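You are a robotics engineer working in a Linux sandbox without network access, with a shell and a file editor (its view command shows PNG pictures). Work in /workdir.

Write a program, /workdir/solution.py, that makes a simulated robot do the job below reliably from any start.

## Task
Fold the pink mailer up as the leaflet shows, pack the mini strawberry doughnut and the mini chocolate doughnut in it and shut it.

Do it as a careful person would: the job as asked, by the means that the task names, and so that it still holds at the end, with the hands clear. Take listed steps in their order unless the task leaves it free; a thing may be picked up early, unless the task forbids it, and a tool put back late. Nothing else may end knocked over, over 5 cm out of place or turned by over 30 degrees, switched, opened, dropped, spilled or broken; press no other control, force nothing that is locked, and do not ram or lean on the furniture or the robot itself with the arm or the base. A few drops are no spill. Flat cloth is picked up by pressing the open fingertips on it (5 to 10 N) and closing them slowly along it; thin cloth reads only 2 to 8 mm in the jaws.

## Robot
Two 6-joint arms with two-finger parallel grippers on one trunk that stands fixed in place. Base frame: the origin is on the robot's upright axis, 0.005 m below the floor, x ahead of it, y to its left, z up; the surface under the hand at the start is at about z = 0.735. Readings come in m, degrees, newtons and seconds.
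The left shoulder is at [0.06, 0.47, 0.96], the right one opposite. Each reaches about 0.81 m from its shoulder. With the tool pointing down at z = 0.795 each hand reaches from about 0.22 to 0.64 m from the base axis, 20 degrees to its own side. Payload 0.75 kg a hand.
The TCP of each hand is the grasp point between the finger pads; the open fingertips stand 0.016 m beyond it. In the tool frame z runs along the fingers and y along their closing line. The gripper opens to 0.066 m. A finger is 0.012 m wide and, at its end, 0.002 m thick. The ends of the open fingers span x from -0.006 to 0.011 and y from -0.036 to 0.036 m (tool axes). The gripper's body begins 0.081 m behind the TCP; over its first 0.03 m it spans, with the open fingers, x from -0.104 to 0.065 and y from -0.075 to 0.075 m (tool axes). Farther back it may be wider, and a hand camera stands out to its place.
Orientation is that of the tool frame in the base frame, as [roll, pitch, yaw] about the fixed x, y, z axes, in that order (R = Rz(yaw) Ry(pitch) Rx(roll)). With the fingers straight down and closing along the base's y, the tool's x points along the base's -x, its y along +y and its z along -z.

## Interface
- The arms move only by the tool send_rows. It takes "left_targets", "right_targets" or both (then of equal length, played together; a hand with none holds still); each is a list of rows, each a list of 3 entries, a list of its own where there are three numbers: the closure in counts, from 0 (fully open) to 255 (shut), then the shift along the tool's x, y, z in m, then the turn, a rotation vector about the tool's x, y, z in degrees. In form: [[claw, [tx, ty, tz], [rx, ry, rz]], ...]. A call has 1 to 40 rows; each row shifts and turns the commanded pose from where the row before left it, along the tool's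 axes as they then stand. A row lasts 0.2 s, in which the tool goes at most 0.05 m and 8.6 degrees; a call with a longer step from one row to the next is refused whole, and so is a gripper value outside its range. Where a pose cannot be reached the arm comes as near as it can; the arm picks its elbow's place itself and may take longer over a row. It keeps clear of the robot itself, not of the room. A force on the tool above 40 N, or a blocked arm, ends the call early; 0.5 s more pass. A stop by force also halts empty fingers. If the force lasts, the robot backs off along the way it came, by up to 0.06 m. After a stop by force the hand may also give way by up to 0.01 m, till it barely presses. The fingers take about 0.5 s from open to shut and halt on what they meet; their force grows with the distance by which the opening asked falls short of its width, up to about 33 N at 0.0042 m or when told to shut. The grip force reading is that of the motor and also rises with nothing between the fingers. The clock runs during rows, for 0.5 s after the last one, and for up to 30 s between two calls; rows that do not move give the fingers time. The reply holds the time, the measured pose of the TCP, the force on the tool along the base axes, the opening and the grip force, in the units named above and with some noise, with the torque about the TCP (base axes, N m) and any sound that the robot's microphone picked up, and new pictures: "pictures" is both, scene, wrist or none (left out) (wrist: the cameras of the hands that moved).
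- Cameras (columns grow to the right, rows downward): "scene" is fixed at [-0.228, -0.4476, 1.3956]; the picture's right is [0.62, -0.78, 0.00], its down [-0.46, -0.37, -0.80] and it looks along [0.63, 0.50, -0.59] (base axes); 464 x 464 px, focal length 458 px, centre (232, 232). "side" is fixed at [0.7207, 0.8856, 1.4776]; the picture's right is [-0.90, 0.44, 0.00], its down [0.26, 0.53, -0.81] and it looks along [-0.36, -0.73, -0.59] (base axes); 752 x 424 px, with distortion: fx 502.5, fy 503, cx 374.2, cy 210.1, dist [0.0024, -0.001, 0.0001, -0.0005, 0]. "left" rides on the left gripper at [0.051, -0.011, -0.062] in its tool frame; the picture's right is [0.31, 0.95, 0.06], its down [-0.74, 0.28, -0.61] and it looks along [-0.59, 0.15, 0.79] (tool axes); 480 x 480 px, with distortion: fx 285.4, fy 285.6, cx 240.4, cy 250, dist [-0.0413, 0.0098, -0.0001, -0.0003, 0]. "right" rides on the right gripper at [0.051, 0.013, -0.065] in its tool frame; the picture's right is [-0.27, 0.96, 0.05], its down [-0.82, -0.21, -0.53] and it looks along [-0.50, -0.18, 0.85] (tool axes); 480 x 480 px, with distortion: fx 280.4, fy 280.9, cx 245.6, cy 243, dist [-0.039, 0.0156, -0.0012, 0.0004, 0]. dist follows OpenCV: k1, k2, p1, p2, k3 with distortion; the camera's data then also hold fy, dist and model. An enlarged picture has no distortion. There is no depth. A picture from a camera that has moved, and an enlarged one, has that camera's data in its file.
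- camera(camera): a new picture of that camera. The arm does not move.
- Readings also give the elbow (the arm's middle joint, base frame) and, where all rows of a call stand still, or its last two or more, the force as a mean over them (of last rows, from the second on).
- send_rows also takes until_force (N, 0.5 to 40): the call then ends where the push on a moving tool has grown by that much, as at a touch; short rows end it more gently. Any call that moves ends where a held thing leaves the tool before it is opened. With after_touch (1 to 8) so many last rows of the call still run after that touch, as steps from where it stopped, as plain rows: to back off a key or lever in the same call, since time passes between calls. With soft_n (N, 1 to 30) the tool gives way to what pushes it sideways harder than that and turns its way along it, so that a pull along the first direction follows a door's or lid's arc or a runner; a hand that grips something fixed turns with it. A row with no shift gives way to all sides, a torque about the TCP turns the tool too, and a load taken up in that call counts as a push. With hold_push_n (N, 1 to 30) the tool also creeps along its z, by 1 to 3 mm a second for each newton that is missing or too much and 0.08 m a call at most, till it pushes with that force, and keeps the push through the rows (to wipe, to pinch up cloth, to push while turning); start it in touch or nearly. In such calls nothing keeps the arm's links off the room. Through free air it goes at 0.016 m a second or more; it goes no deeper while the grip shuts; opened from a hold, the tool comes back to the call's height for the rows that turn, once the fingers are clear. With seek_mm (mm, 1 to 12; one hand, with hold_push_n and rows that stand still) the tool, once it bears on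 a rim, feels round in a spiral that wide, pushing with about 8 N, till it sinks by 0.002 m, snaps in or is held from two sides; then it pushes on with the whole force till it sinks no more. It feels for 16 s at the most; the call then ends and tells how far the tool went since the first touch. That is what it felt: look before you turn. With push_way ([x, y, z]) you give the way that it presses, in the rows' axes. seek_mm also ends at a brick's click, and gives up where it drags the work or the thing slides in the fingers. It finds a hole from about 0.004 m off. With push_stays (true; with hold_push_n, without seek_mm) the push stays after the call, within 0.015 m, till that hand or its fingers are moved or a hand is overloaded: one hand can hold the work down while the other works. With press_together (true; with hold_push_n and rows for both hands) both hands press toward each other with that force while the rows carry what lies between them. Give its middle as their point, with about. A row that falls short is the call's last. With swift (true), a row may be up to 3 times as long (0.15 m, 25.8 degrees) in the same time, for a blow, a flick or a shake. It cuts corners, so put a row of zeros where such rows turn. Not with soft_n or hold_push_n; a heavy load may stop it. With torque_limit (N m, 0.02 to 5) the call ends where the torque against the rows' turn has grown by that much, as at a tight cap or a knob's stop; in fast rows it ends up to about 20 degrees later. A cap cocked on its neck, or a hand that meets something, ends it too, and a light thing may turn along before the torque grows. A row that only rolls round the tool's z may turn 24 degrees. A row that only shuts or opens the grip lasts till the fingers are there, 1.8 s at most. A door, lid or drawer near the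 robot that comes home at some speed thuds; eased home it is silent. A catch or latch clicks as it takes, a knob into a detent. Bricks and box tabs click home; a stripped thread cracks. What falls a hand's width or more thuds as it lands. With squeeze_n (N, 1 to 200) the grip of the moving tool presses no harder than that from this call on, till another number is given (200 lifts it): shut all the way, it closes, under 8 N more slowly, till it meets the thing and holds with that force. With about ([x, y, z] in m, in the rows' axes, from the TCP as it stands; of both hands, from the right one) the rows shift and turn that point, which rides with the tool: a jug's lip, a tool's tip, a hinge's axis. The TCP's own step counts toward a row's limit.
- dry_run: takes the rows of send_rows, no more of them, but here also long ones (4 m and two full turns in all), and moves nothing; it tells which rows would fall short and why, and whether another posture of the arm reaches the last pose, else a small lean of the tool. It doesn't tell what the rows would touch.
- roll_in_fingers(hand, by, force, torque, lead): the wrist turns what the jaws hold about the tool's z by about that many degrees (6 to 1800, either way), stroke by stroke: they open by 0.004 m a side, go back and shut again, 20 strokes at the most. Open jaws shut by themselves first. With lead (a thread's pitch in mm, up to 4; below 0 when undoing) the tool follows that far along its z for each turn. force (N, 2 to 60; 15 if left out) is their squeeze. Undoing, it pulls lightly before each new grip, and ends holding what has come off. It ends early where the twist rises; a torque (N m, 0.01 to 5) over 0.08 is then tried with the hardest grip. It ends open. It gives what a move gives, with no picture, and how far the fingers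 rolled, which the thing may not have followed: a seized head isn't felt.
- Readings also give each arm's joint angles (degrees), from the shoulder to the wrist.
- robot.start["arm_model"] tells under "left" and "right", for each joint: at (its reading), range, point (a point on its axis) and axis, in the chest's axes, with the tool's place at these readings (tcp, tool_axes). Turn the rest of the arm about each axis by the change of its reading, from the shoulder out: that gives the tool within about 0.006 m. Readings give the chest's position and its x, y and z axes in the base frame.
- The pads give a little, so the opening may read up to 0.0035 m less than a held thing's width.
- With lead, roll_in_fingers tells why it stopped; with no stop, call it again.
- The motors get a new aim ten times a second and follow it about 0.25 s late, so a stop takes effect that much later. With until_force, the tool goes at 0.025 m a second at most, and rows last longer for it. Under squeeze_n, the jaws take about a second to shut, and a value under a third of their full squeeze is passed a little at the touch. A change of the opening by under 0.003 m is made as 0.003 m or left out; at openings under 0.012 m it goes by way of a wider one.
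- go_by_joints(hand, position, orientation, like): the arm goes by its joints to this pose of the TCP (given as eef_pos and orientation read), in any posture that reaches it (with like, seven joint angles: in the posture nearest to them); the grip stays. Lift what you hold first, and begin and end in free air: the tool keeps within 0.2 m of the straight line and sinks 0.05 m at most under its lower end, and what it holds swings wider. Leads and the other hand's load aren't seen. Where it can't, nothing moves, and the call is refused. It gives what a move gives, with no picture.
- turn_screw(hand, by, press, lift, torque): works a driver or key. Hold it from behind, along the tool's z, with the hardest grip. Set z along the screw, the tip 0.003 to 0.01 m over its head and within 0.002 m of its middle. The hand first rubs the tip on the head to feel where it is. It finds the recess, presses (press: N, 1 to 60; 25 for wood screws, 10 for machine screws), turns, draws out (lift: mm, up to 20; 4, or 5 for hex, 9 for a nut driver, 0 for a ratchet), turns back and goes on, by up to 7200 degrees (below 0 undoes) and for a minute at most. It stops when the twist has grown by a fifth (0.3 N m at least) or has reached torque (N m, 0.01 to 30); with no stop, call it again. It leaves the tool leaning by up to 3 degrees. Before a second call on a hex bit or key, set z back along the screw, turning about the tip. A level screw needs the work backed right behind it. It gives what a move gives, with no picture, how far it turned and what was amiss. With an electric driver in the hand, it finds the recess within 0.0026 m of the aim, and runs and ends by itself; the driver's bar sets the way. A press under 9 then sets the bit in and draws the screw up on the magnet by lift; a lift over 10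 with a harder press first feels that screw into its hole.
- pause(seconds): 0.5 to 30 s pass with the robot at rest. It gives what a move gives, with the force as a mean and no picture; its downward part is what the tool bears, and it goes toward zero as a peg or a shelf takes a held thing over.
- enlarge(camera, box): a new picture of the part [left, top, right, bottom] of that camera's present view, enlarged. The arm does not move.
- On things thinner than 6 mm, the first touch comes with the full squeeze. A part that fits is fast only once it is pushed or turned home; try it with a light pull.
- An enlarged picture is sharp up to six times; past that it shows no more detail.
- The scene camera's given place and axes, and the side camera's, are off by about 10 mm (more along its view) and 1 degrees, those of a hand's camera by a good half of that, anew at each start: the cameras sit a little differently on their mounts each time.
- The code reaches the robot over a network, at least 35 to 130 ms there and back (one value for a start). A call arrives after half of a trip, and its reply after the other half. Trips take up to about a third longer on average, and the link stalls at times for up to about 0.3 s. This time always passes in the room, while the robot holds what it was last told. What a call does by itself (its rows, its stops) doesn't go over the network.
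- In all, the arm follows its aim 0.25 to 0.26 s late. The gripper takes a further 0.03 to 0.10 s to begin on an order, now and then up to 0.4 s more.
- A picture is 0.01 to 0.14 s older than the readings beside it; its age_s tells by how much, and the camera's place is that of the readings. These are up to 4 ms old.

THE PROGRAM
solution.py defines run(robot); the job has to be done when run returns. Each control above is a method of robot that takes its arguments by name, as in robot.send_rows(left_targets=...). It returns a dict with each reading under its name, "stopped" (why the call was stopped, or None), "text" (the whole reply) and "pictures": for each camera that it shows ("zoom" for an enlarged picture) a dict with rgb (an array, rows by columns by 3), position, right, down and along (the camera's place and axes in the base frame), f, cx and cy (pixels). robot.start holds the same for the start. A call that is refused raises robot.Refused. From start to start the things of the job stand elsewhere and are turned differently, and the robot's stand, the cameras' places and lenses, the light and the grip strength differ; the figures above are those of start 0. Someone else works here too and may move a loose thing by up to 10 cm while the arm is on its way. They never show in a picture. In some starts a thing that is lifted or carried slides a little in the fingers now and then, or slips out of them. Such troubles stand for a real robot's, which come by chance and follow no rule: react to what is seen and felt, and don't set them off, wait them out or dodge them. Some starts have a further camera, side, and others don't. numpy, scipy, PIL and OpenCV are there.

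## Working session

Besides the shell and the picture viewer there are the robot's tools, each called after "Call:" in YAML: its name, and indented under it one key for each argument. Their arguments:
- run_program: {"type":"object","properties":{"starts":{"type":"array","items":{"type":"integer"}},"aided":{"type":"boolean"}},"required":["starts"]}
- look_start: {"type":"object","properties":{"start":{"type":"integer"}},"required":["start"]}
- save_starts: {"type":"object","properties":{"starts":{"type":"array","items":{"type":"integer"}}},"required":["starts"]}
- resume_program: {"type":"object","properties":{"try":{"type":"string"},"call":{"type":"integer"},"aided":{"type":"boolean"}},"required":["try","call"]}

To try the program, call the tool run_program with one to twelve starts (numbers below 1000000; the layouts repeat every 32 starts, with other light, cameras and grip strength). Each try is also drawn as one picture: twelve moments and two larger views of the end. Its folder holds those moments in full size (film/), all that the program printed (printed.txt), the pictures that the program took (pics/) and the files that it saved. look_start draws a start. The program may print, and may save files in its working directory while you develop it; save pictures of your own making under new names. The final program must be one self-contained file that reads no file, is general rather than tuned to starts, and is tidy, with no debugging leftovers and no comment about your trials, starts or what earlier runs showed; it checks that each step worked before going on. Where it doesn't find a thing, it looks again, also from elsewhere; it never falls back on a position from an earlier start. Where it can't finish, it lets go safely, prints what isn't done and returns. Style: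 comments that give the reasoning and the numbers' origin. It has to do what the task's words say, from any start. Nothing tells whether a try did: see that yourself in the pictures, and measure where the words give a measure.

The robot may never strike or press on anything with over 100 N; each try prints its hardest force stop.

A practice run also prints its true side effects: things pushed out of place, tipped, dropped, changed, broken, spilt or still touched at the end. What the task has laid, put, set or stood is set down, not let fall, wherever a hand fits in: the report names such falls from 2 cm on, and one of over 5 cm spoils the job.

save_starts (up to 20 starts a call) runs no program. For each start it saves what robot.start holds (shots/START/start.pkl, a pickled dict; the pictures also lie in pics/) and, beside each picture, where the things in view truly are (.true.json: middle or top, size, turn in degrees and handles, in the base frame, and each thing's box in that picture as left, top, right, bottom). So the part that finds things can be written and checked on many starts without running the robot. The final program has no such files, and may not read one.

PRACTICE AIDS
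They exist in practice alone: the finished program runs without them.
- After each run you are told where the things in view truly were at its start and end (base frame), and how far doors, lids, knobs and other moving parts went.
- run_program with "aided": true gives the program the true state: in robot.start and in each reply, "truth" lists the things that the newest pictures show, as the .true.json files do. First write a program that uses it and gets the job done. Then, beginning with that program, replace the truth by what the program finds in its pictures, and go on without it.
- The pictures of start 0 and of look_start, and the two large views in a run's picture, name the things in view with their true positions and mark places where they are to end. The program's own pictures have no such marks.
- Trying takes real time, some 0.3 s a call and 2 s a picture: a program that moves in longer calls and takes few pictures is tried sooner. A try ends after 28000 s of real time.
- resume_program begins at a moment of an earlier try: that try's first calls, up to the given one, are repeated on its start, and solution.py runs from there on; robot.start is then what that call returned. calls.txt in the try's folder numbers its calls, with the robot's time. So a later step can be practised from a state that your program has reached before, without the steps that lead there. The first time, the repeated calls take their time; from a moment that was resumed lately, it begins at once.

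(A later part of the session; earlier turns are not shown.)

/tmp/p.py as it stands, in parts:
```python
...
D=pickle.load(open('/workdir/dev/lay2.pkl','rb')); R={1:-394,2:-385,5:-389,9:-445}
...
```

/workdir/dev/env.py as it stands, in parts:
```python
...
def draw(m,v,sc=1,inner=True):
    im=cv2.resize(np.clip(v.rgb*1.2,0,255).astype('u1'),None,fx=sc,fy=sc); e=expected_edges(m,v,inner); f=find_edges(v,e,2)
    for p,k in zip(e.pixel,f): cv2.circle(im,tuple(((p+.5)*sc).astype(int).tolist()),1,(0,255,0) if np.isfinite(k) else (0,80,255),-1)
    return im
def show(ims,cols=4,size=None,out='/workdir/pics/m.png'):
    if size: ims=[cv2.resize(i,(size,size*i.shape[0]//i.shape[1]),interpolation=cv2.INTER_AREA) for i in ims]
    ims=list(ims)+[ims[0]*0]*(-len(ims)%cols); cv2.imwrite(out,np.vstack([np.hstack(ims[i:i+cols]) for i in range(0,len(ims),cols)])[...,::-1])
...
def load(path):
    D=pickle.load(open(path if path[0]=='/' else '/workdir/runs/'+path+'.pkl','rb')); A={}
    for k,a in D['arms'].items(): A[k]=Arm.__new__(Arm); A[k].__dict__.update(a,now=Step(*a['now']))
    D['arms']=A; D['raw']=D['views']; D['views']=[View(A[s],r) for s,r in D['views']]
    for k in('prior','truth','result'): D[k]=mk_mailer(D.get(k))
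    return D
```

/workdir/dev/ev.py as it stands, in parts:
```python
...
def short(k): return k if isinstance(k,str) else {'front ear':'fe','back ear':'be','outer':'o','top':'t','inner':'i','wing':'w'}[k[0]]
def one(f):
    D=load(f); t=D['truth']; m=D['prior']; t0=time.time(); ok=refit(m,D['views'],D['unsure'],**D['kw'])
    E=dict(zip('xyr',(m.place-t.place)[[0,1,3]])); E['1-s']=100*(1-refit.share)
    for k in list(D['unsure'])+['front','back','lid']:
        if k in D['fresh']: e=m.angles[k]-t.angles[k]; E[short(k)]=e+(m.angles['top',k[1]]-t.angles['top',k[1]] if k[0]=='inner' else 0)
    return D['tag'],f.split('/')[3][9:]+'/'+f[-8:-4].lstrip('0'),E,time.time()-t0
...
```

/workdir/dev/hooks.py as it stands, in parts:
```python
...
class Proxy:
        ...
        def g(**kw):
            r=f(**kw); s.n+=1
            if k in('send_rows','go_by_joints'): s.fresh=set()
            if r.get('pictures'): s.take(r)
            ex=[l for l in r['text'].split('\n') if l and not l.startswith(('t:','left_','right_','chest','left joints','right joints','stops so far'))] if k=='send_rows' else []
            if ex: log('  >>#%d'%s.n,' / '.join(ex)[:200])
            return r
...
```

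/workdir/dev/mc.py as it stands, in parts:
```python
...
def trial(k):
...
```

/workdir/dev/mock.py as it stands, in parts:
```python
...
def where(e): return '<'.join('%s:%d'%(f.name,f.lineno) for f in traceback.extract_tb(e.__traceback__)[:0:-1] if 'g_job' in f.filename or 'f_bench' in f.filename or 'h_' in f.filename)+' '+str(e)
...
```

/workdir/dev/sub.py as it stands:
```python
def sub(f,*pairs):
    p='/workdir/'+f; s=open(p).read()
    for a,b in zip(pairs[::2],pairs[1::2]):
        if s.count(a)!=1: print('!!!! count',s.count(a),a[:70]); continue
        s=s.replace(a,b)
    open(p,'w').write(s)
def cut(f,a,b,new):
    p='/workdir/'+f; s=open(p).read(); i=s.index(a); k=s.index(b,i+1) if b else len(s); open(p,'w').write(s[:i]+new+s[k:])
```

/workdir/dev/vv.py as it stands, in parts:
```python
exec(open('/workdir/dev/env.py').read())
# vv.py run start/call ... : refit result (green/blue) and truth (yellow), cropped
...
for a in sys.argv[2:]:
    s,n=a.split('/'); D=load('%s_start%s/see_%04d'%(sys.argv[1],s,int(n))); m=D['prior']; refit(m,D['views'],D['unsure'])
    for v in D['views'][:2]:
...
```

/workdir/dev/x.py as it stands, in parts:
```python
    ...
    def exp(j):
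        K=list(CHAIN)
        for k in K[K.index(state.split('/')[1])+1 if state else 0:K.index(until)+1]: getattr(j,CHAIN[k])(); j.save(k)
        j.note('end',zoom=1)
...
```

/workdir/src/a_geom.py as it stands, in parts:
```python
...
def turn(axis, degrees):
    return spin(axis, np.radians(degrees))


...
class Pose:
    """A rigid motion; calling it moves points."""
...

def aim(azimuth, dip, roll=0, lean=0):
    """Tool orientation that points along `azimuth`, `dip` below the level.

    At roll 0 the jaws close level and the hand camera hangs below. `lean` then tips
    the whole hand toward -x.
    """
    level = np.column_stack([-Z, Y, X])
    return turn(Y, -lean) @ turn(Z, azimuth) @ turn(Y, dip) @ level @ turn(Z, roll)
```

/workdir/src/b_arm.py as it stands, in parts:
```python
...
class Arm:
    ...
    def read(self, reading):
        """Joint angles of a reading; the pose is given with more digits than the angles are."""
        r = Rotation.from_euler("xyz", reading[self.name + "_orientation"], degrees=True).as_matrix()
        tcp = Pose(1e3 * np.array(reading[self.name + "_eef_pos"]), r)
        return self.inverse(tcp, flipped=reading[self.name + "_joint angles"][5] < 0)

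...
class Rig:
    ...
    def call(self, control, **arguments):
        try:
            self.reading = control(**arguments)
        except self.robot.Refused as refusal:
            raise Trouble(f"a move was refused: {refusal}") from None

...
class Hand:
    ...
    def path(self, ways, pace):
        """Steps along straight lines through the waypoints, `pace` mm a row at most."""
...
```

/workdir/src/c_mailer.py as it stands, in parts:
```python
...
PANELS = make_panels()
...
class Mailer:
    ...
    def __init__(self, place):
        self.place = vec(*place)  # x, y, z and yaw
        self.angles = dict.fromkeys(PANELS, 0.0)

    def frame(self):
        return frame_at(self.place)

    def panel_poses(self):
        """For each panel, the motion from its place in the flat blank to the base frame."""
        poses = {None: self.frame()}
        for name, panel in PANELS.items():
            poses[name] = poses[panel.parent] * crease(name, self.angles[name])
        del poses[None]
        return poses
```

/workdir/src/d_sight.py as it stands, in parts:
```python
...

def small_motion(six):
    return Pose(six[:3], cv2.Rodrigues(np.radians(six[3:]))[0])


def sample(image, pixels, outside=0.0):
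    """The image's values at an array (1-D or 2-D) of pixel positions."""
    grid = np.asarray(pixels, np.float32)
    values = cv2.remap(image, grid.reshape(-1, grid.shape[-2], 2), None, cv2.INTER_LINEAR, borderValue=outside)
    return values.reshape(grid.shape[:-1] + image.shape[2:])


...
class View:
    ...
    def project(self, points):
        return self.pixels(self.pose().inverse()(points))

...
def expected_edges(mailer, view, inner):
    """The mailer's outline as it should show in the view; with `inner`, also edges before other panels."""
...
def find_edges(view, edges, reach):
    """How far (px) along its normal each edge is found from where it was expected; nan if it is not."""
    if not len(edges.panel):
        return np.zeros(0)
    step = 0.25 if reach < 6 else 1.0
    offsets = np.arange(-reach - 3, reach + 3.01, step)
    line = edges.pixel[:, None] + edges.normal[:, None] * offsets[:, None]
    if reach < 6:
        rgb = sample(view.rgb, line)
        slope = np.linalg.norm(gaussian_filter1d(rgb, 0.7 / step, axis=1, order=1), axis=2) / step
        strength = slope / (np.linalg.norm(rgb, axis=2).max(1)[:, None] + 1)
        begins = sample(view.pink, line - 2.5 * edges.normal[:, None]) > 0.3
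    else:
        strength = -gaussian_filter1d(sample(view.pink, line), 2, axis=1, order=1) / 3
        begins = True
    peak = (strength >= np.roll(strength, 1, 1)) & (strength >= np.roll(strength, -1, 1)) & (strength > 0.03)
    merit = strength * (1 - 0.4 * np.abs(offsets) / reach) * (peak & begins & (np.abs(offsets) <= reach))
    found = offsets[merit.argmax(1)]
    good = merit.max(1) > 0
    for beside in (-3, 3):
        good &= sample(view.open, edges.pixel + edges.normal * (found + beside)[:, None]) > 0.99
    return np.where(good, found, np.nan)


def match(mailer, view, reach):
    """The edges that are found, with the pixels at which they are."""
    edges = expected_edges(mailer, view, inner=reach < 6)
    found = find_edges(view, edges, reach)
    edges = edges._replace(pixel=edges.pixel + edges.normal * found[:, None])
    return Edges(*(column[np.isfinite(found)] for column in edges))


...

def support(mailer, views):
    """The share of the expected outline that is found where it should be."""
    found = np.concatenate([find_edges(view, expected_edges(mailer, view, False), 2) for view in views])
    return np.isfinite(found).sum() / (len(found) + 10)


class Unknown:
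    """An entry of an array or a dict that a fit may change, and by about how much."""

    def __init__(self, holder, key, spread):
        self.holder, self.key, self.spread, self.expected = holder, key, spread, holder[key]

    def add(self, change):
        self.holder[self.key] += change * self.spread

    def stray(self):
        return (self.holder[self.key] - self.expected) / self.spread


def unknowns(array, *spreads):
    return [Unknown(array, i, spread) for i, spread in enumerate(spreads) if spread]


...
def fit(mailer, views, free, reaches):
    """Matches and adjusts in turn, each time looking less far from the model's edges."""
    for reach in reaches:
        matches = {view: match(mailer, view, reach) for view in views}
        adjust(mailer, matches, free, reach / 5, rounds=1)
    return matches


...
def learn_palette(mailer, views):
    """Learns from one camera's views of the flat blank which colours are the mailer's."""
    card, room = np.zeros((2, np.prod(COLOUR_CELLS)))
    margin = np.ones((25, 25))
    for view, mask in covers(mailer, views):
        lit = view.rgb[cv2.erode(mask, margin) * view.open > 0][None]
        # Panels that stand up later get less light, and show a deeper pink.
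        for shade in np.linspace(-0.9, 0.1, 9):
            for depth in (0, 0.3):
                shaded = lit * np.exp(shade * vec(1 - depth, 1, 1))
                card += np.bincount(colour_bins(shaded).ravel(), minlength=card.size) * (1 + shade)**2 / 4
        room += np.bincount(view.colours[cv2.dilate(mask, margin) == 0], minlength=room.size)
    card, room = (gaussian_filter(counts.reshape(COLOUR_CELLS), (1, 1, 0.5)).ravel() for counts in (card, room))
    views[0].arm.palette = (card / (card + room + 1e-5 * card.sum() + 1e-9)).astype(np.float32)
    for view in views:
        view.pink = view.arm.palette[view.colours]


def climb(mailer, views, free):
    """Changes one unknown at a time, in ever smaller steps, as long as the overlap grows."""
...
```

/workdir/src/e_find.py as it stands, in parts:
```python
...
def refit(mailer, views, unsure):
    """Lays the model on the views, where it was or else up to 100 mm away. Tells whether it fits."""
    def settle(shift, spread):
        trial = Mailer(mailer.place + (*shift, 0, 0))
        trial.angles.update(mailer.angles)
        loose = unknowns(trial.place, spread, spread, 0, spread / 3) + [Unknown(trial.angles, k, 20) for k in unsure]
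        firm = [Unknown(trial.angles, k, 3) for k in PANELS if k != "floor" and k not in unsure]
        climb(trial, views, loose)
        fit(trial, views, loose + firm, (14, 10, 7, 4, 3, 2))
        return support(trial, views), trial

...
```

View /workdir/pics/m.png

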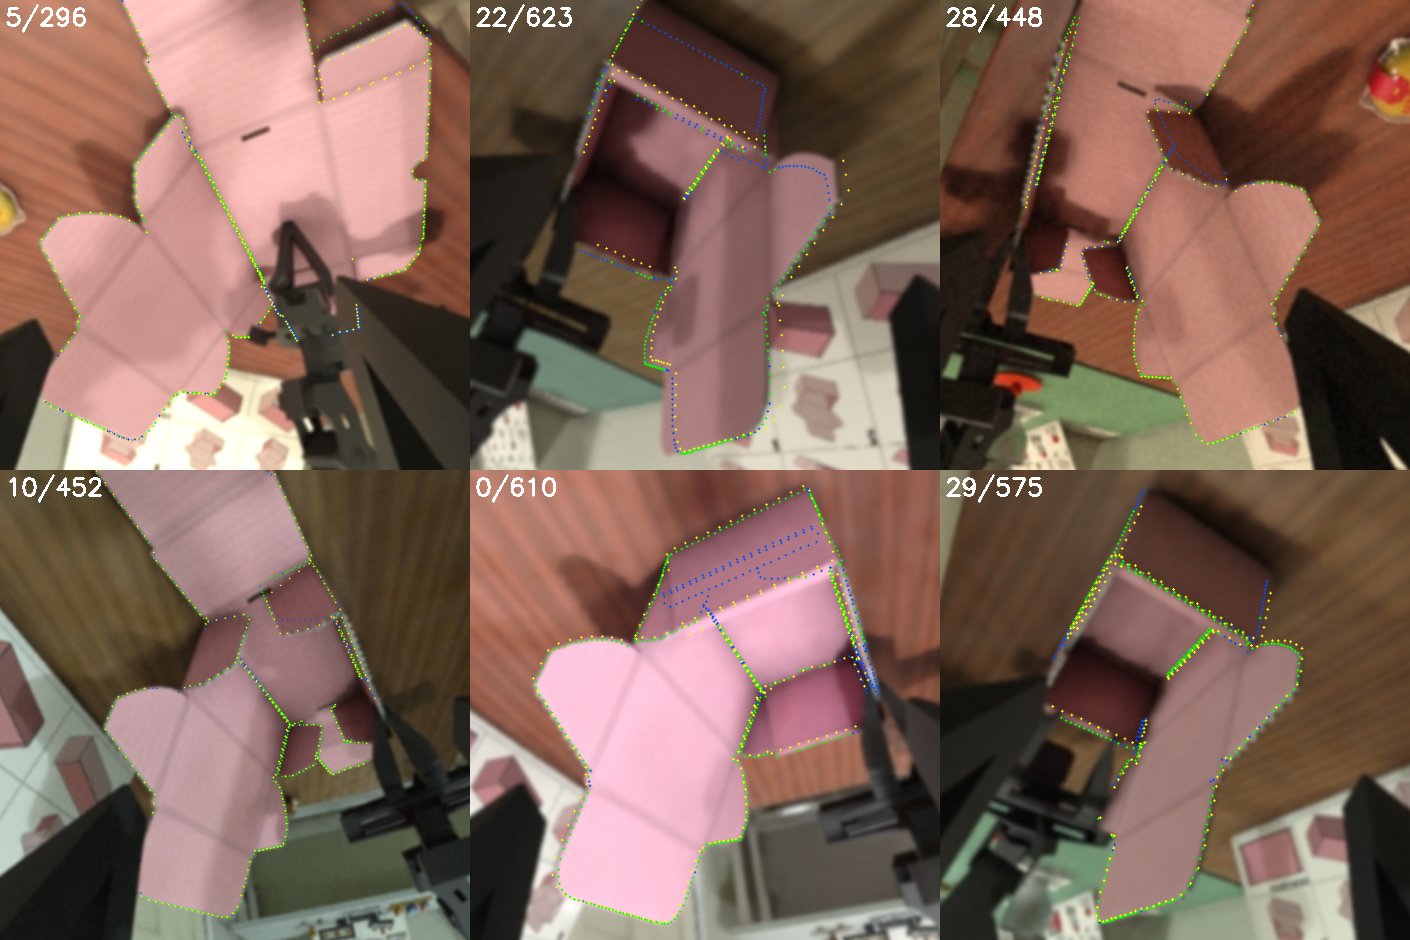

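```bash
cd /workdir && cat > /tmp/e.py <<'E'
exec(open('/workdir/dev/sub.py').read())
sub('src/d_sight.py','''def small_motion(six):
    return Pose(six[:3], cv2.Rodrigues(np.radians(six[3:]))[0])


''','','''    """How far (px) along its normal each edge is found from where it was expected; nan if it is not."""
    if not len(edges.panel):
        return np.zeros(0)''','''    """How far (px) along its normal each edge is found from where it was expected, and its contrast (0: not found)."""
    if not len(edges.panel):
        return np.zeros((2, 0))''','''    found = offsets[merit.argmax(1)]
    good = merit.max(1) > 0
''','''    found, contrast = offsets[merit.argmax(1)], merit.max(1)
''','good &= sample(','contrast *= sample(','    return np.where(good, found, np.nan)','    return found, contrast',
'    found = find_edges(view, edges, reach)\n','    found, contrast = find_edges(view, edges, reach)\n','column[np.isfinite(found)]','column[contrast > 0]',
'''    found = np.concatenate([find_edges(view, expected_edges(mailer, view, False), 2) for view in views])
    return np.isfinite(found).sum() / (len(found) + 10)
''','''    contrast = contrasts(mailer, views, inner=False)
    return (contrast > 0).sum() / (len(contrast) + 10)


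def scan(mailer, views, name, expected):
    """Sets a crease to the angle at which most edges show clearly, preferring those near the expected one."""
    def evidence(angle):
        mailer.angles[name] = angle
        return (np.minimum(contrasts(mailer, views, inner=True) / CLEAR, 1) - BASE).sum() - abs(angle - expected) / PRIOR

    mailer.angles[name] = max([mailer.angles[name], *np.arange(-6.0, 120, 3)], key=evidence)
''','''def support(mailer''','''def contrasts(mailer, views, inner):
    return np.concatenate([find_edges(view, expected_edges(mailer, view, inner), 2)[1] for view in views])


import os; CLEAR,BASE,PRIOR,ROCK=eval(os.environ.get('P','.08,.35,10,1'))
def support(mailer''')
sub('src/a_geom.py','def aim(','''def small_motion(six):
    return Pose(six[:3], cv2.Rodrigues(np.radians(six[3:]))[0])


def aim(''')
sub('src/c_mailer.py','        self.angles = dict','        self.rock = np.zeros(6)  # a fit may let it tip a little off the table\n        self.angles = dict','poses = {None: self.frame()}','poses = {None: self.frame() * small_motion(self.rock)}')
sub('src/e_find.py','''        climb(trial, views, loose)
        fit(trial, views, loose + firm, (14, 10, 7, 4, 3, 2))
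''','''        firm += unknowns(trial.rock, 0, 0, ROCK/2, ROCK, ROCK)
        climb(trial, views, loose)
        fit(trial, views, loose + firm, (14, 10, 7, 4, 3))
        for name in unsure:
            scan(trial, views, name, mailer.angles[name])
        fit(trial, views, loose + firm, (4, 3, 2))
''')
E
python3 /tmp/e.py; export OMP_NUM_THREADS=1; for p in .08,.35,10,1 .08,.35,10,0; do P=$p python3 dev/ev.py 067 | grep -E 'time|\('; done
```

```text
time 0.3 0.8
scoop_wall 24 be 3.8(-7 14/361) front 1.2(-5 14/361) fe 4.1(-8 3/295)
hold_front 61 x 1.2(+4 29/543) y 1.4(-7 22/623) 1-s 17.8(+37 22/623)
fold_ear 35 y 0.8(+3 28/466) be 4.9(-21 28/448) front 1.5(-4 14/583) fe 9.2(-26 9/422)
roll_side 16 x 0.9(+3 29/477) y 1.4(+3 29/477) r 0.4(-1 29/477) 1-s 23.6(+36 28/495) i 15.1(-60 26/512) front 1.7(-4 14/613) lid 1.7(-4 29/477)
square_up 17 x 1.9(+5 14/751)
seat_tabs 10 x 1.0(-2 29/575) y 1.2(+3 10/595)
time 0.4 1.5
scoop_wall 24 y 1.0(+2 14/426) be 3.7(-8 14/361) front 1.4(-6 14/361) fe 4.2(-7 3/295)
hold_front 61 x 1.8(+11 26/578) y 3.6(-17 22/623) r 0.4(+1 29/543) 1-s 22.2(+49 22/623) front 2.5(-5 0/643)
fold_ear 35 be 4.5(-19 28/448) fe 9.0(-26 9/422)
roll_side 16 x 1.5(+4 29/477) y 2.0(+3 28/540) 1-s 24.7(+38 22/554) i 11.3(-45 10/480) front 2.6(-6 14/613)
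square_up 17 x 1.7(+5 14/751)
seat_tabs 10 x 1.1(-3 29/575) y 1.8(-4 29/575) 1-s 26.5(+36 10/595)
```

```bash
cd /workdir && sed -i 's/f=find_edges(v,e,2)$/f=find_edges(v,e,2)[1]/; s/if np.isfinite(k) else/if k else/' dev/env.py && cat > dev/sc.py <<'E'
exec(open('/workdir/dev/env.py').read())
# sc.py run start/call[/i] : evidence along the i-th unsure crease; zoomed picture
ims=[]
for a in sys.argv[2:]:
    s,n,i=(a+'/0').split('/')[:3]; D=load('%s_start%s/see_%04d'%(sys.argv[1],s,int(n))); m=D['prior']; refit(m,D['views'],D['unsure']); k=D['unsure'][int(i)]; v=D['views'][0]; got=m.angles[k]; t=(D['truth'] or m).angles[k]; K=list(PANELS).index(k)
    if len(D['views'])>1 and not isinstance(k,str): v=[w for w in D['views'] if w.arm.side==k[1]][0]
    im=cv2.resize(np.clip(v.rgb*1.5,0,255).astype('u1'),None,fx=4,fy=4,interpolation=cv2.INTER_CUBIC)
    for ang,col in((got,(0,255,255)),(t,(255,255,0))):
        m.angles[k]=ang; e=expected_edges(m,v,True)
        for p,c in zip(e.pixel[e.panel==K],find_edges(v,e,2)[1][e.panel==K]): cv2.circle(im,tuple(((p+.5)*4).astype(int).tolist()),3 if c else 1,col,-1)
    c=np.clip((4*v.project(m.panel_poses()[k]([(*p,0) for p in PANELS[k].outline])).mean(0)).astype(int),200,1720); im=im[c[1]-200:c[1]+200,c[0]-200:c[0]+200].copy(); cv2.putText(im,'%s %.0f/%.0f'%(a,got,t),(5,25),0,.8,(255,255,255),2); ims.append(im)
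show(ims,min(4,len(ims)),340)
E
python3 dev/sc.py 067 28/448 9/422 10/452 14/530 14/361 3/295 26/512/1 10/480/1
```

```text
(no output)
```

View /workdir/pics/m.png

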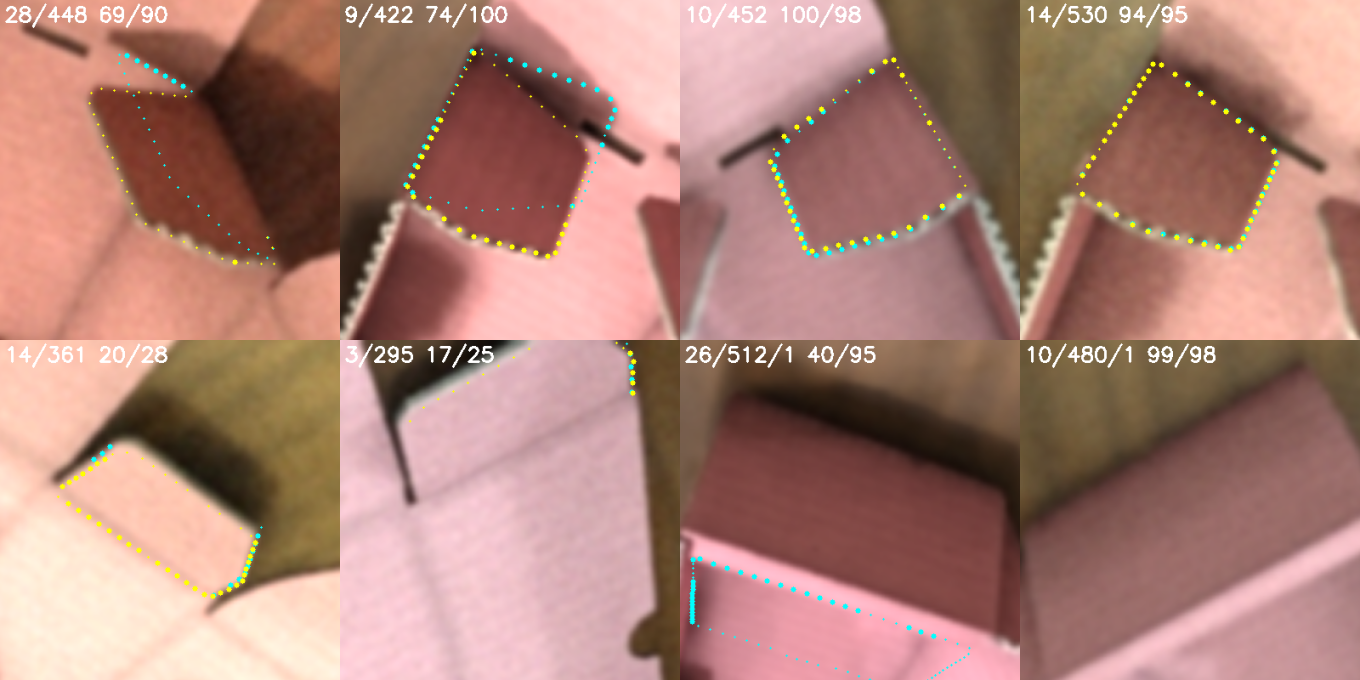

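```bash
cd /workdir && cat > /tmp/e.py <<'E'
exec(open('/workdir/dev/sub.py').read())
cut('src/d_sight.py','def contrasts','class Unknown','''import os; CLEAR,BASE,PRIOR,ROCK,DEEP=eval(os.environ.get('P','.08,.35,10,1,.3'))
def support(mailer, views):
    """The share of the expected outline that is found where it should be."""
    contrast = np.concatenate([find_edges(view, expected_edges(mailer, view, False), 2)[1] for view in views])
    return (contrast > 0).sum() / (len(contrast) + 10)


def scan(mailer, views, name, expected):
    """Sets a crease to the angle at which the edges off its line show best, preferring the expected angle a little."""
    def evidence(angle):
        mailer.angles[name], total = angle, -abs(angle - expected) / PRIOR
        for view in views:
            edges = expected_edges(mailer, view, True)
            off_line = np.abs((edges.point - (*panel.pivot, 0)) @ np.cross(panel.axis, Z)) > 1
            total += (np.minimum(find_edges(view, edges, 2)[1] / CLEAR, 1) - BASE) @ off_line
        return total

    panel = PANELS[name]
    mailer.angles[name] = max([mailer.angles[name], *np.arange(-6.0, 120, 3)], key=evidence)


''')
sub('src/d_sight.py','''        begins = sample(view.pink, line - 2.5 * edges.normal[:, None]) > 0.3
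''','''        by_card = sum(sample(view.pink, line + beside * edges.normal[:, None]) for beside in (-2.5, 2.5)) > 0.3
''','        begins = True','        by_card = True','peak & begins &','peak & by_card &','''np.linspace(-0.9, 0.1, 9):
            for depth in (0, 0.3):''','''np.linspace(-1.3, 0.1, 12):
            for depth in (0, DEEP/2, DEEP):''','* (1 + shade)**2 / 4','* np.exp(3 * shade) / 6')
E
python3 /tmp/e.py; export OMP_NUM_THREADS=1; for p in .08,.35,10,1,.4 .1,.35,5,1.5,.4; do P=$p python3 dev/ev.py 067 | grep -E 'time|\('; done
```

```text
time 0.4 0.8
scoop_wall 24 y 1.0(-2 9/265) be 3.7(-8 14/361) front 1.4(-6 14/361) fe 4.4(-8 3/295)
hold_front 61 x 1.2(+4 29/543) y 1.3(-7 22/623) 1-s 17.4(+36 22/623)
fold_ear 35 front 1.5(-4 14/583) fe 2.4(-6 9/369)
roll_side 16 x 0.9(+3 29/477) y 1.3(+3 29/477) r 0.4(-1 29/477) front 1.9(-5 14/613) lid 1.6(-4 29/477)
square_up 17 x 1.9(+5 14/751)
seat_tabs 10 x 0.9(-2 29/575) y 1.1(+3 10/595)
time 0.4 1.0
scoop_wall 24 be 3.5(-7 14/361) front 1.4(-6 14/361) fe 4.6(-9 28/309)
hold_front 61 x 1.2(+4 29/543) y 0.8(+2 9/529) r 0.3(-1 22/623)
fold_ear 35 front 1.5(-4 14/583) fe 2.5(-7 9/369)
roll_side 16 y 1.1(+2 9/495) front 1.8(-5 14/613)
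square_up 17 x 2.0(+5 14/751)
seat_tabs 10 x 0.9(-2 29/575) y 1.1(+3 10/595)
```

```bash
cd /workdir && sed -i "s/'.08,.35,10,1,.3'/'.1,.35,6,1.5,.4'/" src/d_sight.py && python3 - <<'E'
exec(open('/workdir/dev/sub.py').read())
sub('dev/ev.py',"def one(f):\n    D=load(f); t=D['truth']; m=D['prior'];","""@lru_cache(4)
def pal(d):
    D=load(sorted(glob.glob(d+'/cal_*'))[-1]); V=D['views']
    for a in D['arms'].values(): learn_palette(D['result'],[v for v in V if v.arm is a and support(D['result'],[v])>.6])
    return {k:a.palette for k,a in D['arms'].items()}
def one(f):
    D=load(f); t=D['truth']; m=D['prior']; mode=os.environ.get('M','')
    if 'p' in mode:
        for v in D['views']: v.pink=pal(os.path.dirname(f))[v.arm.side][v.colours]
    if 's' in mode: g=np.random.default_rng(int(f[-8:-4])); m.place+=(*turn(Z,g.uniform(0,360))[:2,0]*g.uniform(30,100),0,g.uniform(-8,8))
    if 'n' in mode:
        s=D['views'][0].arm.side; A=t.angles; m.angles=dict(A); D['fresh']=list(PANELS); n=int(f[-8:-4])
        if A['front']<5: U={('front ear',s):18}
        elif A['front ear',s]<20: U={('front ear',s):90} if A['back ear',s]>50 or n%2 else {('back ear',s):90}
        elif A['outer',s]<10: U={('outer',s):88,('inner',s):99}; m.angles['top',s]=82
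        elif A['back']<80: U={'back':88}
        else: U=[{('wing',s):95},{'flap':60},{'lid':91,'flap':90}][n%3]
        m.angles.update(U); D['unsure']=tuple(U); D['tag']='not_'+short(list(U)[0])+str(list(U.values())[0])
   """)
E
export OMP_NUM_THREADS=1; for m in p ps pn; do M=$m python3 dev/ev.py 067 | grep -E 'time|\(|not'; done
```

```text
time 0.4 0.9
scoop_wall 24 be 3.4(-7 14/361) front 1.3(-5 14/361) fe 4.7(-9 28/309)
hold_front 61 x 1.2(+4 29/543) y 0.8(+2 9/529) front 1.4(+4 22/441)
fold_ear 35 front 1.4(-4 14/583) fe 2.3(-6 9/369)
roll_side 16 x 1.0(+2 29/477) y 1.4(+3 29/477) front 1.9(-4 14/613)
square_up 17 x 1.9(+5 14/751) y 0.9(+3 0/668)
seat_tabs 10 x 0.9(-2 29/575) y 1.0(+3 10/595)
time 0.5 4.7
scoop_wall 24 y 0.8(-2 29/247) be 3.5(-7 14/361) front 1.2(-4 14/361) fe 4.2(-10 3/295)
hold_front 61 x 1.2(+3 29/543) y 2.0(+14 22/388)
fold_ear 35 x 0.8(+2 14/583) y 10.5(-55 10/381) 1-s 18.7(+39 22/477) be 11.1(-47 10/381) back 7.1(+42 10/381) front 1.8(-7 14/583) lid 1.2(+5 22/477) fe 3.5(+9 22/477)
roll_side 16 x 2.3(-6 14/660) y 1.4(+3 29/477) r 0.5(-1 29/477) front 2.8(-10 14/613) back 2.2(-5 14/660) lid 2.2(-4 29/477)
square_up 17 x 1.9(+5 14/751) y 1.0(+3 0/668)
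seat_tabs 10 x 1.4(-4 10/595) y 2.7(+7 0/675)
time 0.6 7.4
not_fe18 119 y 0.6(-2 9/265) fe 9.8(+27 22/258) back 1.3(-5 5/276)
not_be90 20 x 0.9(-3 26/400) y 0.7(-3 26/400) be 50.0(+93 9/386) front 4.3(-11 29/360)
not_fe90 50 x 0.8(-3 22/441) fe 38.6(+95 9/404) front 2.5(-10 0/489)
not_o88 32 o 46.3(+91 10/452) i 179.1(+197 10/408) front 3.7(-11 10/408)
not_back88 46 x 2.9(+16 10/563) y 1.0(+2 28/540) back 3.2(+13 14/751) lid 2.1(-11 10/563)
not_w95 7
not_flap60 8 x 1.3(-3 10/595) y 1.2(+3 10/595) flap 2.4(+4 28/565)
not_lid91 6 y 1.5(+3 10/617) 1-s 43.7(+59 28/572) lid 80.3(+131 10/680) flap 80.1(+91 14/758)
```

```bash
cd /workdir && wc src/*.py dev/* 2>/dev/null | tail -60 && cat dev/go && cat dev/hooks.py
```

```text
     76     272    2066 src/a_geom.py
    415    2544   20086 src/b_arm.py
     81     453    3537 src/c_mailer.py
    294    1759   13986 src/d_sight.py
    188    1265    9235 src/e_find.py
    163     928    8205 src/f_bench.py
    477    2778   23185 src/g_job.py
    227    1137   10927 src/h_plan.py
     18      85    1140 dev/band.py
     49     143    3808 dev/calfit.py
     36     108    2023 dev/calmodel.py
      2       5     127 dev/dry.py
     50     102    3274 dev/e1.py
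     23      35    1298 dev/e2.py
     31      45    1993 dev/e3.py
     19      27    1067 dev/e4.py
     32     135    2148 dev/env.py
     36     175    2509 dev/ev.py
     18      69    1002 dev/geom0.py
      3      14     117 dev/go
     41     126    2937 dev/h1.py
     70     235    4717 dev/h2.py
     31      69    1993 dev/h3.py
     41     144    3353 dev/h4.py
    189     868   12359 dev/hooks.py
     34     106    1696 dev/kin.py
      3      37     270 dev/last
   1311   22361 3275554 dev/lay2.pkl
    605    5064  125212 dev/layouts.pkl
      3      27     181 dev/lg
     35     103    1842 dev/lib0.py
     26      80    1310 dev/lib1.py
    150     672   10669 dev/lib2.py
     29     120    2227 dev/mc.py
      3      22     190 dev/mk
     31     118    2028 dev/mock.py
     12      36     546 dev/mont.py
     10      49     604 dev/nuts.py
     48     140    2560 dev/outline.py
      2      41     268 dev/p32
     24     113    2002 dev/plan32.py
     14      57     913 dev/q.py
     12      67    1147 dev/sc.py
      8      26     368 dev/sub.py
     17      71    1030 dev/sweep.py
     20      57    1175 dev/top.py
      8      35     499 dev/v.py
     10      43     809 dev/vv.py
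      7      18     430 dev/x.py
   5032   42984 3570622 total
#!/bin/sh
# dev/go "args of chain"
(cat /workdir/dev/x.py; echo "def run(robot): chain(robot,$1)") | /workdir/dev/mk


# ================= DEV HOOKS
import pickle, traceback, copy
np.set_printoptions(suppress=True,linewidth=200,precision=1,legacy='1.25')
TN={'front wall':'front','back wall':'back','lid':'lid','tuck flap':'flap'}
for _a,_s in(('left',1),('right',-1)):
    for _c,_d in(('front ear','front ear'),('back ear','back ear'),('outer wall','outer'),('wall top','top'),('inner wall','inner'),('lid wing','wing')): TN[_a+' '+_c]=(_d,_s)
def short(k): return k if isinstance(k,str) else 'LR'[k[1]<0]+{'front ear':'fe','back ear':'be','outer':'o','top':'t','inner':'i','wing':'w'}[k[0]]
_out=[]
def log(*a):
    if not _out: _out.append(open('log.txt','w'))
    print(*a,file=_out[0],flush=True)
def print(*a,**k):
    import builtins
    builtins.print(*a,**k) if k else log('PRINT',*a)
HBOX={'rail':((-27,23),(-75,75),(-127,-97)),'cam':((42,63),(-22,22),(-97,-77)),'brk':((-114,-62),(-25,25),(-160,-110)),'body':((-37,33),(-35,35),(-236,-127))}
def hand_cloud(w):
    P=[];N=[]
    for s in range(10,98,6):
        for a in(-1,0,1):
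            for b in(-1,1):
                for t in(0,1): P.append((a*(5+.27*s),b*(w/2+t*min(2+.37*s,28)),-s)); N.append('fing%d'%s)
    for n,B in HBOX.items():
        g=np.stack(np.meshgrid(*[np.linspace(a,b,2+int(abs(b-a)/10)) for a,b in B]),-1).reshape(-1,3); P+=list(g); N+=[n]*len(g)
    return np.array(P,float),np.array(N)
def card_dist(m,P):
    out={}
    for n,T in m.panel_poses().items():
        L=T.inverse()(P); O=np.array(PANELS[n].outline,float); A=O[None]; D=np.roll(O,-1,0)[None]-A; d=L[:,None,:2]-A
        t=np.clip((d*D).sum(2)/(D*D).sum(2),0,1); e=np.linalg.norm(d-t[...,None]*D,axis=2).min(1)
        with np.errstate(all='ignore'): ins=(((d[...,1]<0)!=(d[...,1]<D[...,1]))&(d[...,0]<D[...,0]*d[...,1]/D[...,1])).sum(1)%2==1
        out[n]=np.hypot(e*~ins,L[:,2]-1.35)
    return out
class Proxy:
    def __init__(s,robot,n=0): s.r=robot; s.n=n; s.start=robot.start; s.Refused=robot.Refused; s.T={}; s.fresh=set(); s.take(robot.start)
    def take(s,r):
        for t in r.get('truth') or []: s.T[t['name']]=t; s.fresh.add(t['name'])
    def __getattr__(s,k):
        f=getattr(s.r,k)
        def g(**kw):
            r=f(**kw); s.n+=1
            if k in('send_rows','go_by_joints'): s.fresh=set()
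            if r.get('pictures'): s.take(r)
            ex=[l for l in r['text'].split('\n') if l and not l.startswith(('t:','left_','right_','chest','left joints','right joints','stops so far'))] if k=='send_rows' else []
            if ex: log('  >>#%d'%s.n,' / '.join(ex)[:200])
            return r
        return g
def true_state(px,m):
    T=px.T; b=T['pink mailer']; A=[(0,0)];B=[b['centre'][:2]]
    for n,k in TN.items():
        t=T.get('pink mailer '+n)
        if t and 'pink mailer '+n in px.fresh: m.angles[k]=t['now']
    z=Mailer((0,0,0,0)); z.angles=m.angles; PP=z.panel_poses(); A=[];B=[]
    for n,k in TN.items():
        if 'pink mailer '+n in px.fresh and (isinstance(k,str) or k[0] in('outer','top','inner')): A.append(PP[k]((*PANELS[k].pivot,1.35))[:2]); B.append(T['pink mailer '+n]['pivot'][:2])
    if 'pink mailer' in px.fresh: A.append((0,0)); B.append(b['centre'][:2])
    A=np.array(A);B=np.array(B)*1e3; y0=b['yaw']+90
    x=least_squares(lambda x:np.r_[(A@turn(Z,x[2])[:2,:2].T+x[:2]-B).ravel(),(x[2]-y0)*('pink mailer' in px.fresh)],[*m.place[:2],y0]).x
    m.place[[0,1,3]]=x
def fmt(m,px=None,prev=None):
    return '(%.1f %.1f %.1f)'%tuple(m.place[[0,1,3]])+(' tilt%d'%px.T['pink mailer']['tilt'] if px and px.T['pink mailer']['tilt'] else '')+' '+' '.join('%s=%.0f'%(short(k),v) for k,v in m.angles.items() if abs(v-(prev[k] if prev else 0))>=1.5)
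def cp(m): n=Mailer(m.place); n.angles=dict(m.angles); return n
def pack_view(v): return (v.arm.side,v.raw)
class Dev:
    """mixin: logs truth beside vision, saves views"""
    RESCUE=True; QUIET=False
    def mock(s): return s.rig.robot.mock
    def aided(s): return not s.mock() and bool(s.rig.robot.T)
    def truth(s):
        px=s.rig.robot
        if not hasattr(s,'tm'): s.tm=Mailer(s.mailer.place); s.shown=dict.fromkeys(PANELS,0.); s.gauge=None
        for c in s.fixed:
            if sum('pink' in n for n in px.fresh)<17: px.camera(camera=c)
        if sum('pink' in n for n in px.fresh)>=3: true_state(px,s.tm)
        if s.gauge is None: s.gauge=(s.mailer.place.copy(),s.tm.place.copy())
        m=cp(s.tm); G=frame_at(s.gauge[0])*frame_at(s.gauge[1]).inverse(); m.place=vec(*G(m.place[:3]),m.place[3]+s.gauge[0][3]-s.gauge[1][3]); return m
    def note(s,tag,*hands,zoom=None):
        if s.mock(): return
        px=s.rig.robot; H=['e%s w%.1f'%((h.measured().p-h.pose().p).round(),h.width()) for h in hands]
        if not s.aided() or s.QUIET: return log(' %s#%d'%(tag,px.n),*H)
        m=s.truth(); log(' %s#%d'%(tag,px.n),*H,'|',fmt(m,px,s.shown))
        s.shown.update({k:v for k,v in m.angles.items() if abs(v-s.shown[k])>=1.5})
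        if zoom: s.zoom(*([] if zoom==1 else zoom))
    def zoom(s,cams=('scene','side'),at=(0,0,60),hw=190):
        for cn in cams:
            if cn not in s.fixed or s.mock(): continue
            cam=s.fixed[cn]; d=s.mailer.frame()(at)/1e3-cam['position']; z=d@cam['along']
            c=np.array([d@cam['right']/z*cam['f']+cam['cx'],d@cam['down']/z*cam['f']+cam['cy']]); w=hw/1e3/z*cam['f']; H,W=cam['rgb'].shape[:2]
            s.rig.robot.enlarge(camera=cn,box=[max(0,c[0]-w),max(0,c[1]-w),min(W,c[0]+w),min(H,c[1]+w)])
    def picture(s,arm):
        r={**s.rig.reading,**s.rig.robot.camera(camera=arm.name)}; v=View(arm,r); s.taken.append((arm.side,r)); return v
    def dump(s,kind,**kw):
        arms={k:dict(a.__dict__,now=tuple(a.now)) for k,a in s.rig.arms.items()}; L=s.rig.leaflet
        pickle.dump(dict(kw,arms=arms,views=s.taken,leaflet=L and L.__dict__,result=s.mailer and s.mailer.__dict__,at_work=[a.side for a in s.at_work]),open('%s_%04d.pkl'%(kind,s.rig.robot.n),'wb')); s.taken=[]
    def find_and_calibrate(s,*a):
        try: r=super().find_and_calibrate(*a)
        finally: s.dump('cal')
        L=s.rig.leaflet; log('cal',s.mailer.place,'leaflet',L and (L.p.round(),np.degrees(np.arctan2(L.r[1,0],L.r[0,0])).round()))
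        if s.aided(): s.truth()
        return r
    def look_at_doughnut(s,near):
        d=super().look_at_doughnut(near); s.dump('nut',near=near,found=d and tuple(d)); log('nut',near[:2].round(),d and np.r_[d.p[:2],d.yaw].round()); return d
    def nut_truth(s):
        G=frame_at(s.gauge[0])*frame_at(s.gauge[1]).inverse(); px=s.rig.robot
        return [G((1e3*t['centre'][0],1e3*t['centre'][1],s.mailer.place[2])) for n,t in px.T.items() if 'dough' in n]
    def doughnut_under(s,hand,near):
        if s.mock(): return Doughnut(near,0)
        d=super().doughnut_under(hand,near); s.dump('under',near=near,found=d and tuple(d)); log('under',d and (d.p-near)[:2])
        if s.aided() and s.RESCUE and min(np.linalg.norm(p-near) for p in s.nut_truth())<6: return Doughnut(near,0)
        return d
    def look_inside(s):
        if s.mock(): return s.packed+[Doughnut(s.mailer.frame()((0,s.last_v,0)),0)]
        r=super().look_inside(); F=s.mailer.frame().inverse(); T=[p for p in s.nut_truth() if (abs(F(p))[:2]<(47,90)).all()] if s.aided() else []
        s.dump('inside',found=[tuple(d) for d in r],nuts=T); log('inside',*[F(d.p)[:2].round() for d in r],'true',*[F(p)[:2].round() for p in T])
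        return [Doughnut(p,0) for p in T] if s.aided() and s.RESCUE else r
    def pack(s,d,v): s.last_v=v; return super().pack(d,v)
    def choose_place(s):
        super().choose_place(); log('place',s.place[:2],'side',s.side,'table',s.rig.table_sides[0],'flat',s.flat_place()[0].round())
    def see(s,*unsure,**kw):
        if s.mock():
            for a in s.rig.arms.values():
                if a not in s.at_work: s.watch(a)
            return
        import sys; tag=sys._getframe(1+(sys._getframe(1).f_code.co_name=='see_unmoved')).f_code.co_name; px=s.rig.robot; prior=cp(s.mailer); s.taken=[]; err=None
        try: super().see(*unsure,**kw)
        except Trouble as e: err=e
        t=s.truth() if s.aided() else None; fresh=[k for n,k in TN.items() if 'pink mailer '+n in px.fresh]
        s.dump('see',prior=prior.__dict__,unsure=unsure,kw=kw,truth=t and t.__dict__,fresh=fresh,tag=tag)
        if t:
            d=(s.mailer.place-t.place)[[0,1,3]]; da={k:s.mailer.angles[k]-t.angles[k] for k in fresh}
            log('%s#%d %.2f'%(tag,px.n,refit.share),fmt(t,px,s.shown),'ERR',d if abs(d).max()>1.2 else '',*['%s%+.0f'%(short(k),v) for k,v in da.items() if abs(v)>(4 if k[0] not in('top','inner') else 15)])
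            s.shown.update({k:v for k,v in t.angles.items() if abs(v-s.shown[k])>=1.5})
            if s.RESCUE:
                if err or abs(d).max()>3: s.mailer.place[:]=t.place; log('  RESCUED')
                s.mailer.angles.update({k:t.angles[k] for k,v in da.items() if abs(v)>4}); return
        else: log('%s#%d %.2f'%(tag,px.n,refit.share),fmt(s.mailer,None,getattr(s,'shown',None)),*['%s=%.0f'%(short(k),s.mailer.angles[k]) for k in unsure if 0]); s.shown=dict(s.mailer.angles)
        if err: raise err
    def save(s,name):
        px=s.rig.robot
        if s.mock(): return
        d=dict(s.__dict__,taken=[],at_work=[a.side for a in s.at_work]); d['rig']=({k:dict(a.__dict__,now=tuple(a.now)) for k,a in s.rig.arms.items()},s.rig.leaflet and s.rig.leaflet.__dict__); d['table_sides']=s.rig.table_sides
        for k in('mailer','tm'):
            if k in d: d[k]=d[k].__dict__
        for k in('doughnuts','packed'): d[k]=[tuple(x) for x in d[k]]
        pickle.dump((d,px.n,px.T),open(name+'.pkl','wb')); log('SAVED',name,px.n)
def make_job(robot,state=None):
    mock=type(robot).__name__=='Mock'; px=robot if mock else Proxy(robot); px.mock=mock
    s=type('J',(Dev,Plan),{})(px); s.taken=[]
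    if state:
        d,px.n,px.T=pickle.load(open('/workdir/runs/'+state+'.pkl','rb')); px.fresh=set(); arms,L=d.pop('rig'); s.rig.leaflet=L and Pose(**L); s.rig.table_sides=d.pop('table_sides')
        for k,a in arms.items(): s.rig.arms[k].__dict__.update(a,now=Step(*a['now']))
        for k in('mailer','tm'):
            if k in d: m=Mailer((0,0,0,0)); m.__dict__.update(d[k]); d[k]=m
        for k in('doughnuts','packed'): d[k]=[Doughnut(*x) for x in d[k]]
        d['at_work']={s.rig.arms[k] for k in d['at_work']}; s.__dict__.update(d)
    else: s.fixed={k:v for k,v in robot.start['pictures'].items() if k in('scene','side')}
    if not mock or not robot.check: return s
    play=s.rig.play; last={a:a.now.q for a in s.rig.arms.values()}
    def checked(paths,**kw):
        import sys
        f=sys._getframe(1); free=f.f_code.co_name!='move'
        while f.f_code.co_name in('move','travel','shift','checked_sync','approach','watch','withdraw','see'): f=f.f_back
        tag='%s:%d'%(f.f_code.co_name,f.f_lineno); bad={}
        def worst(k,v,info):
            if k not in bad or v<bad[k][0]: bad[k]=(v,info)
        for arm,path in paths.items():
            o=s.rig.arms[-arm.side]; ob=o.tip(o.now.q).inverse()
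            for st in path[::-2]:
                P,N=hand_cloud(st.width); W=arm.tip(st.q)(P); z=W[:,2]-s.mailer.place[2]; z[:36]=99
                if z.min()<4: worst('table',z.min(),N[z.argmin()])
                d=np.maximum(W[:,0]-168,W[:,2]-833)
                if d.min()<15: worst('platform',d.min(),N[d.argmin()])
                if abs(st.q[4])<.2: worst('singular',abs(np.degrees(st.q[4])),'')
                k=P[:,2]<(-20 if free else -70); k&=free|~np.char.startswith(N,'fing')
                for n,d in card_dist(s.mailer,W[k]).items():
                    if d.min()<6 and (free or short(n) in('lid','flap','Lw','Rw')): worst('card',d.min(),short(n)+'/'+N[k][d.argmin()])
                L=ob(W)
                for n,B in HBOX.items():
                    B=np.array(B); d=np.maximum(B[:,0]-L,L-B[:,1]).max(1)
                    if d.min()<8 and o not in paths: worst('hands',d.min(),N[d.argmin()]+'/'+n)
        for arm,path in paths.items(): last[arm]=path[-1].q
        for k,(v,i) in bad.items(): log('!!',tag,arm.name,k,'%.0f'%v,i)
        if not kw.pop('dry',0): return play(paths,**kw)
    s.rig.play=checked
    return s
def dev_run(fn,robot,state=None):
    try: fn(make_job(robot,state))
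    except Exception as e: log(' < '.join('%s:%d'%(f.name,f.lineno) for f in traceback.extract_tb(e.__traceback__)[:0:-1]),repr(e))
```

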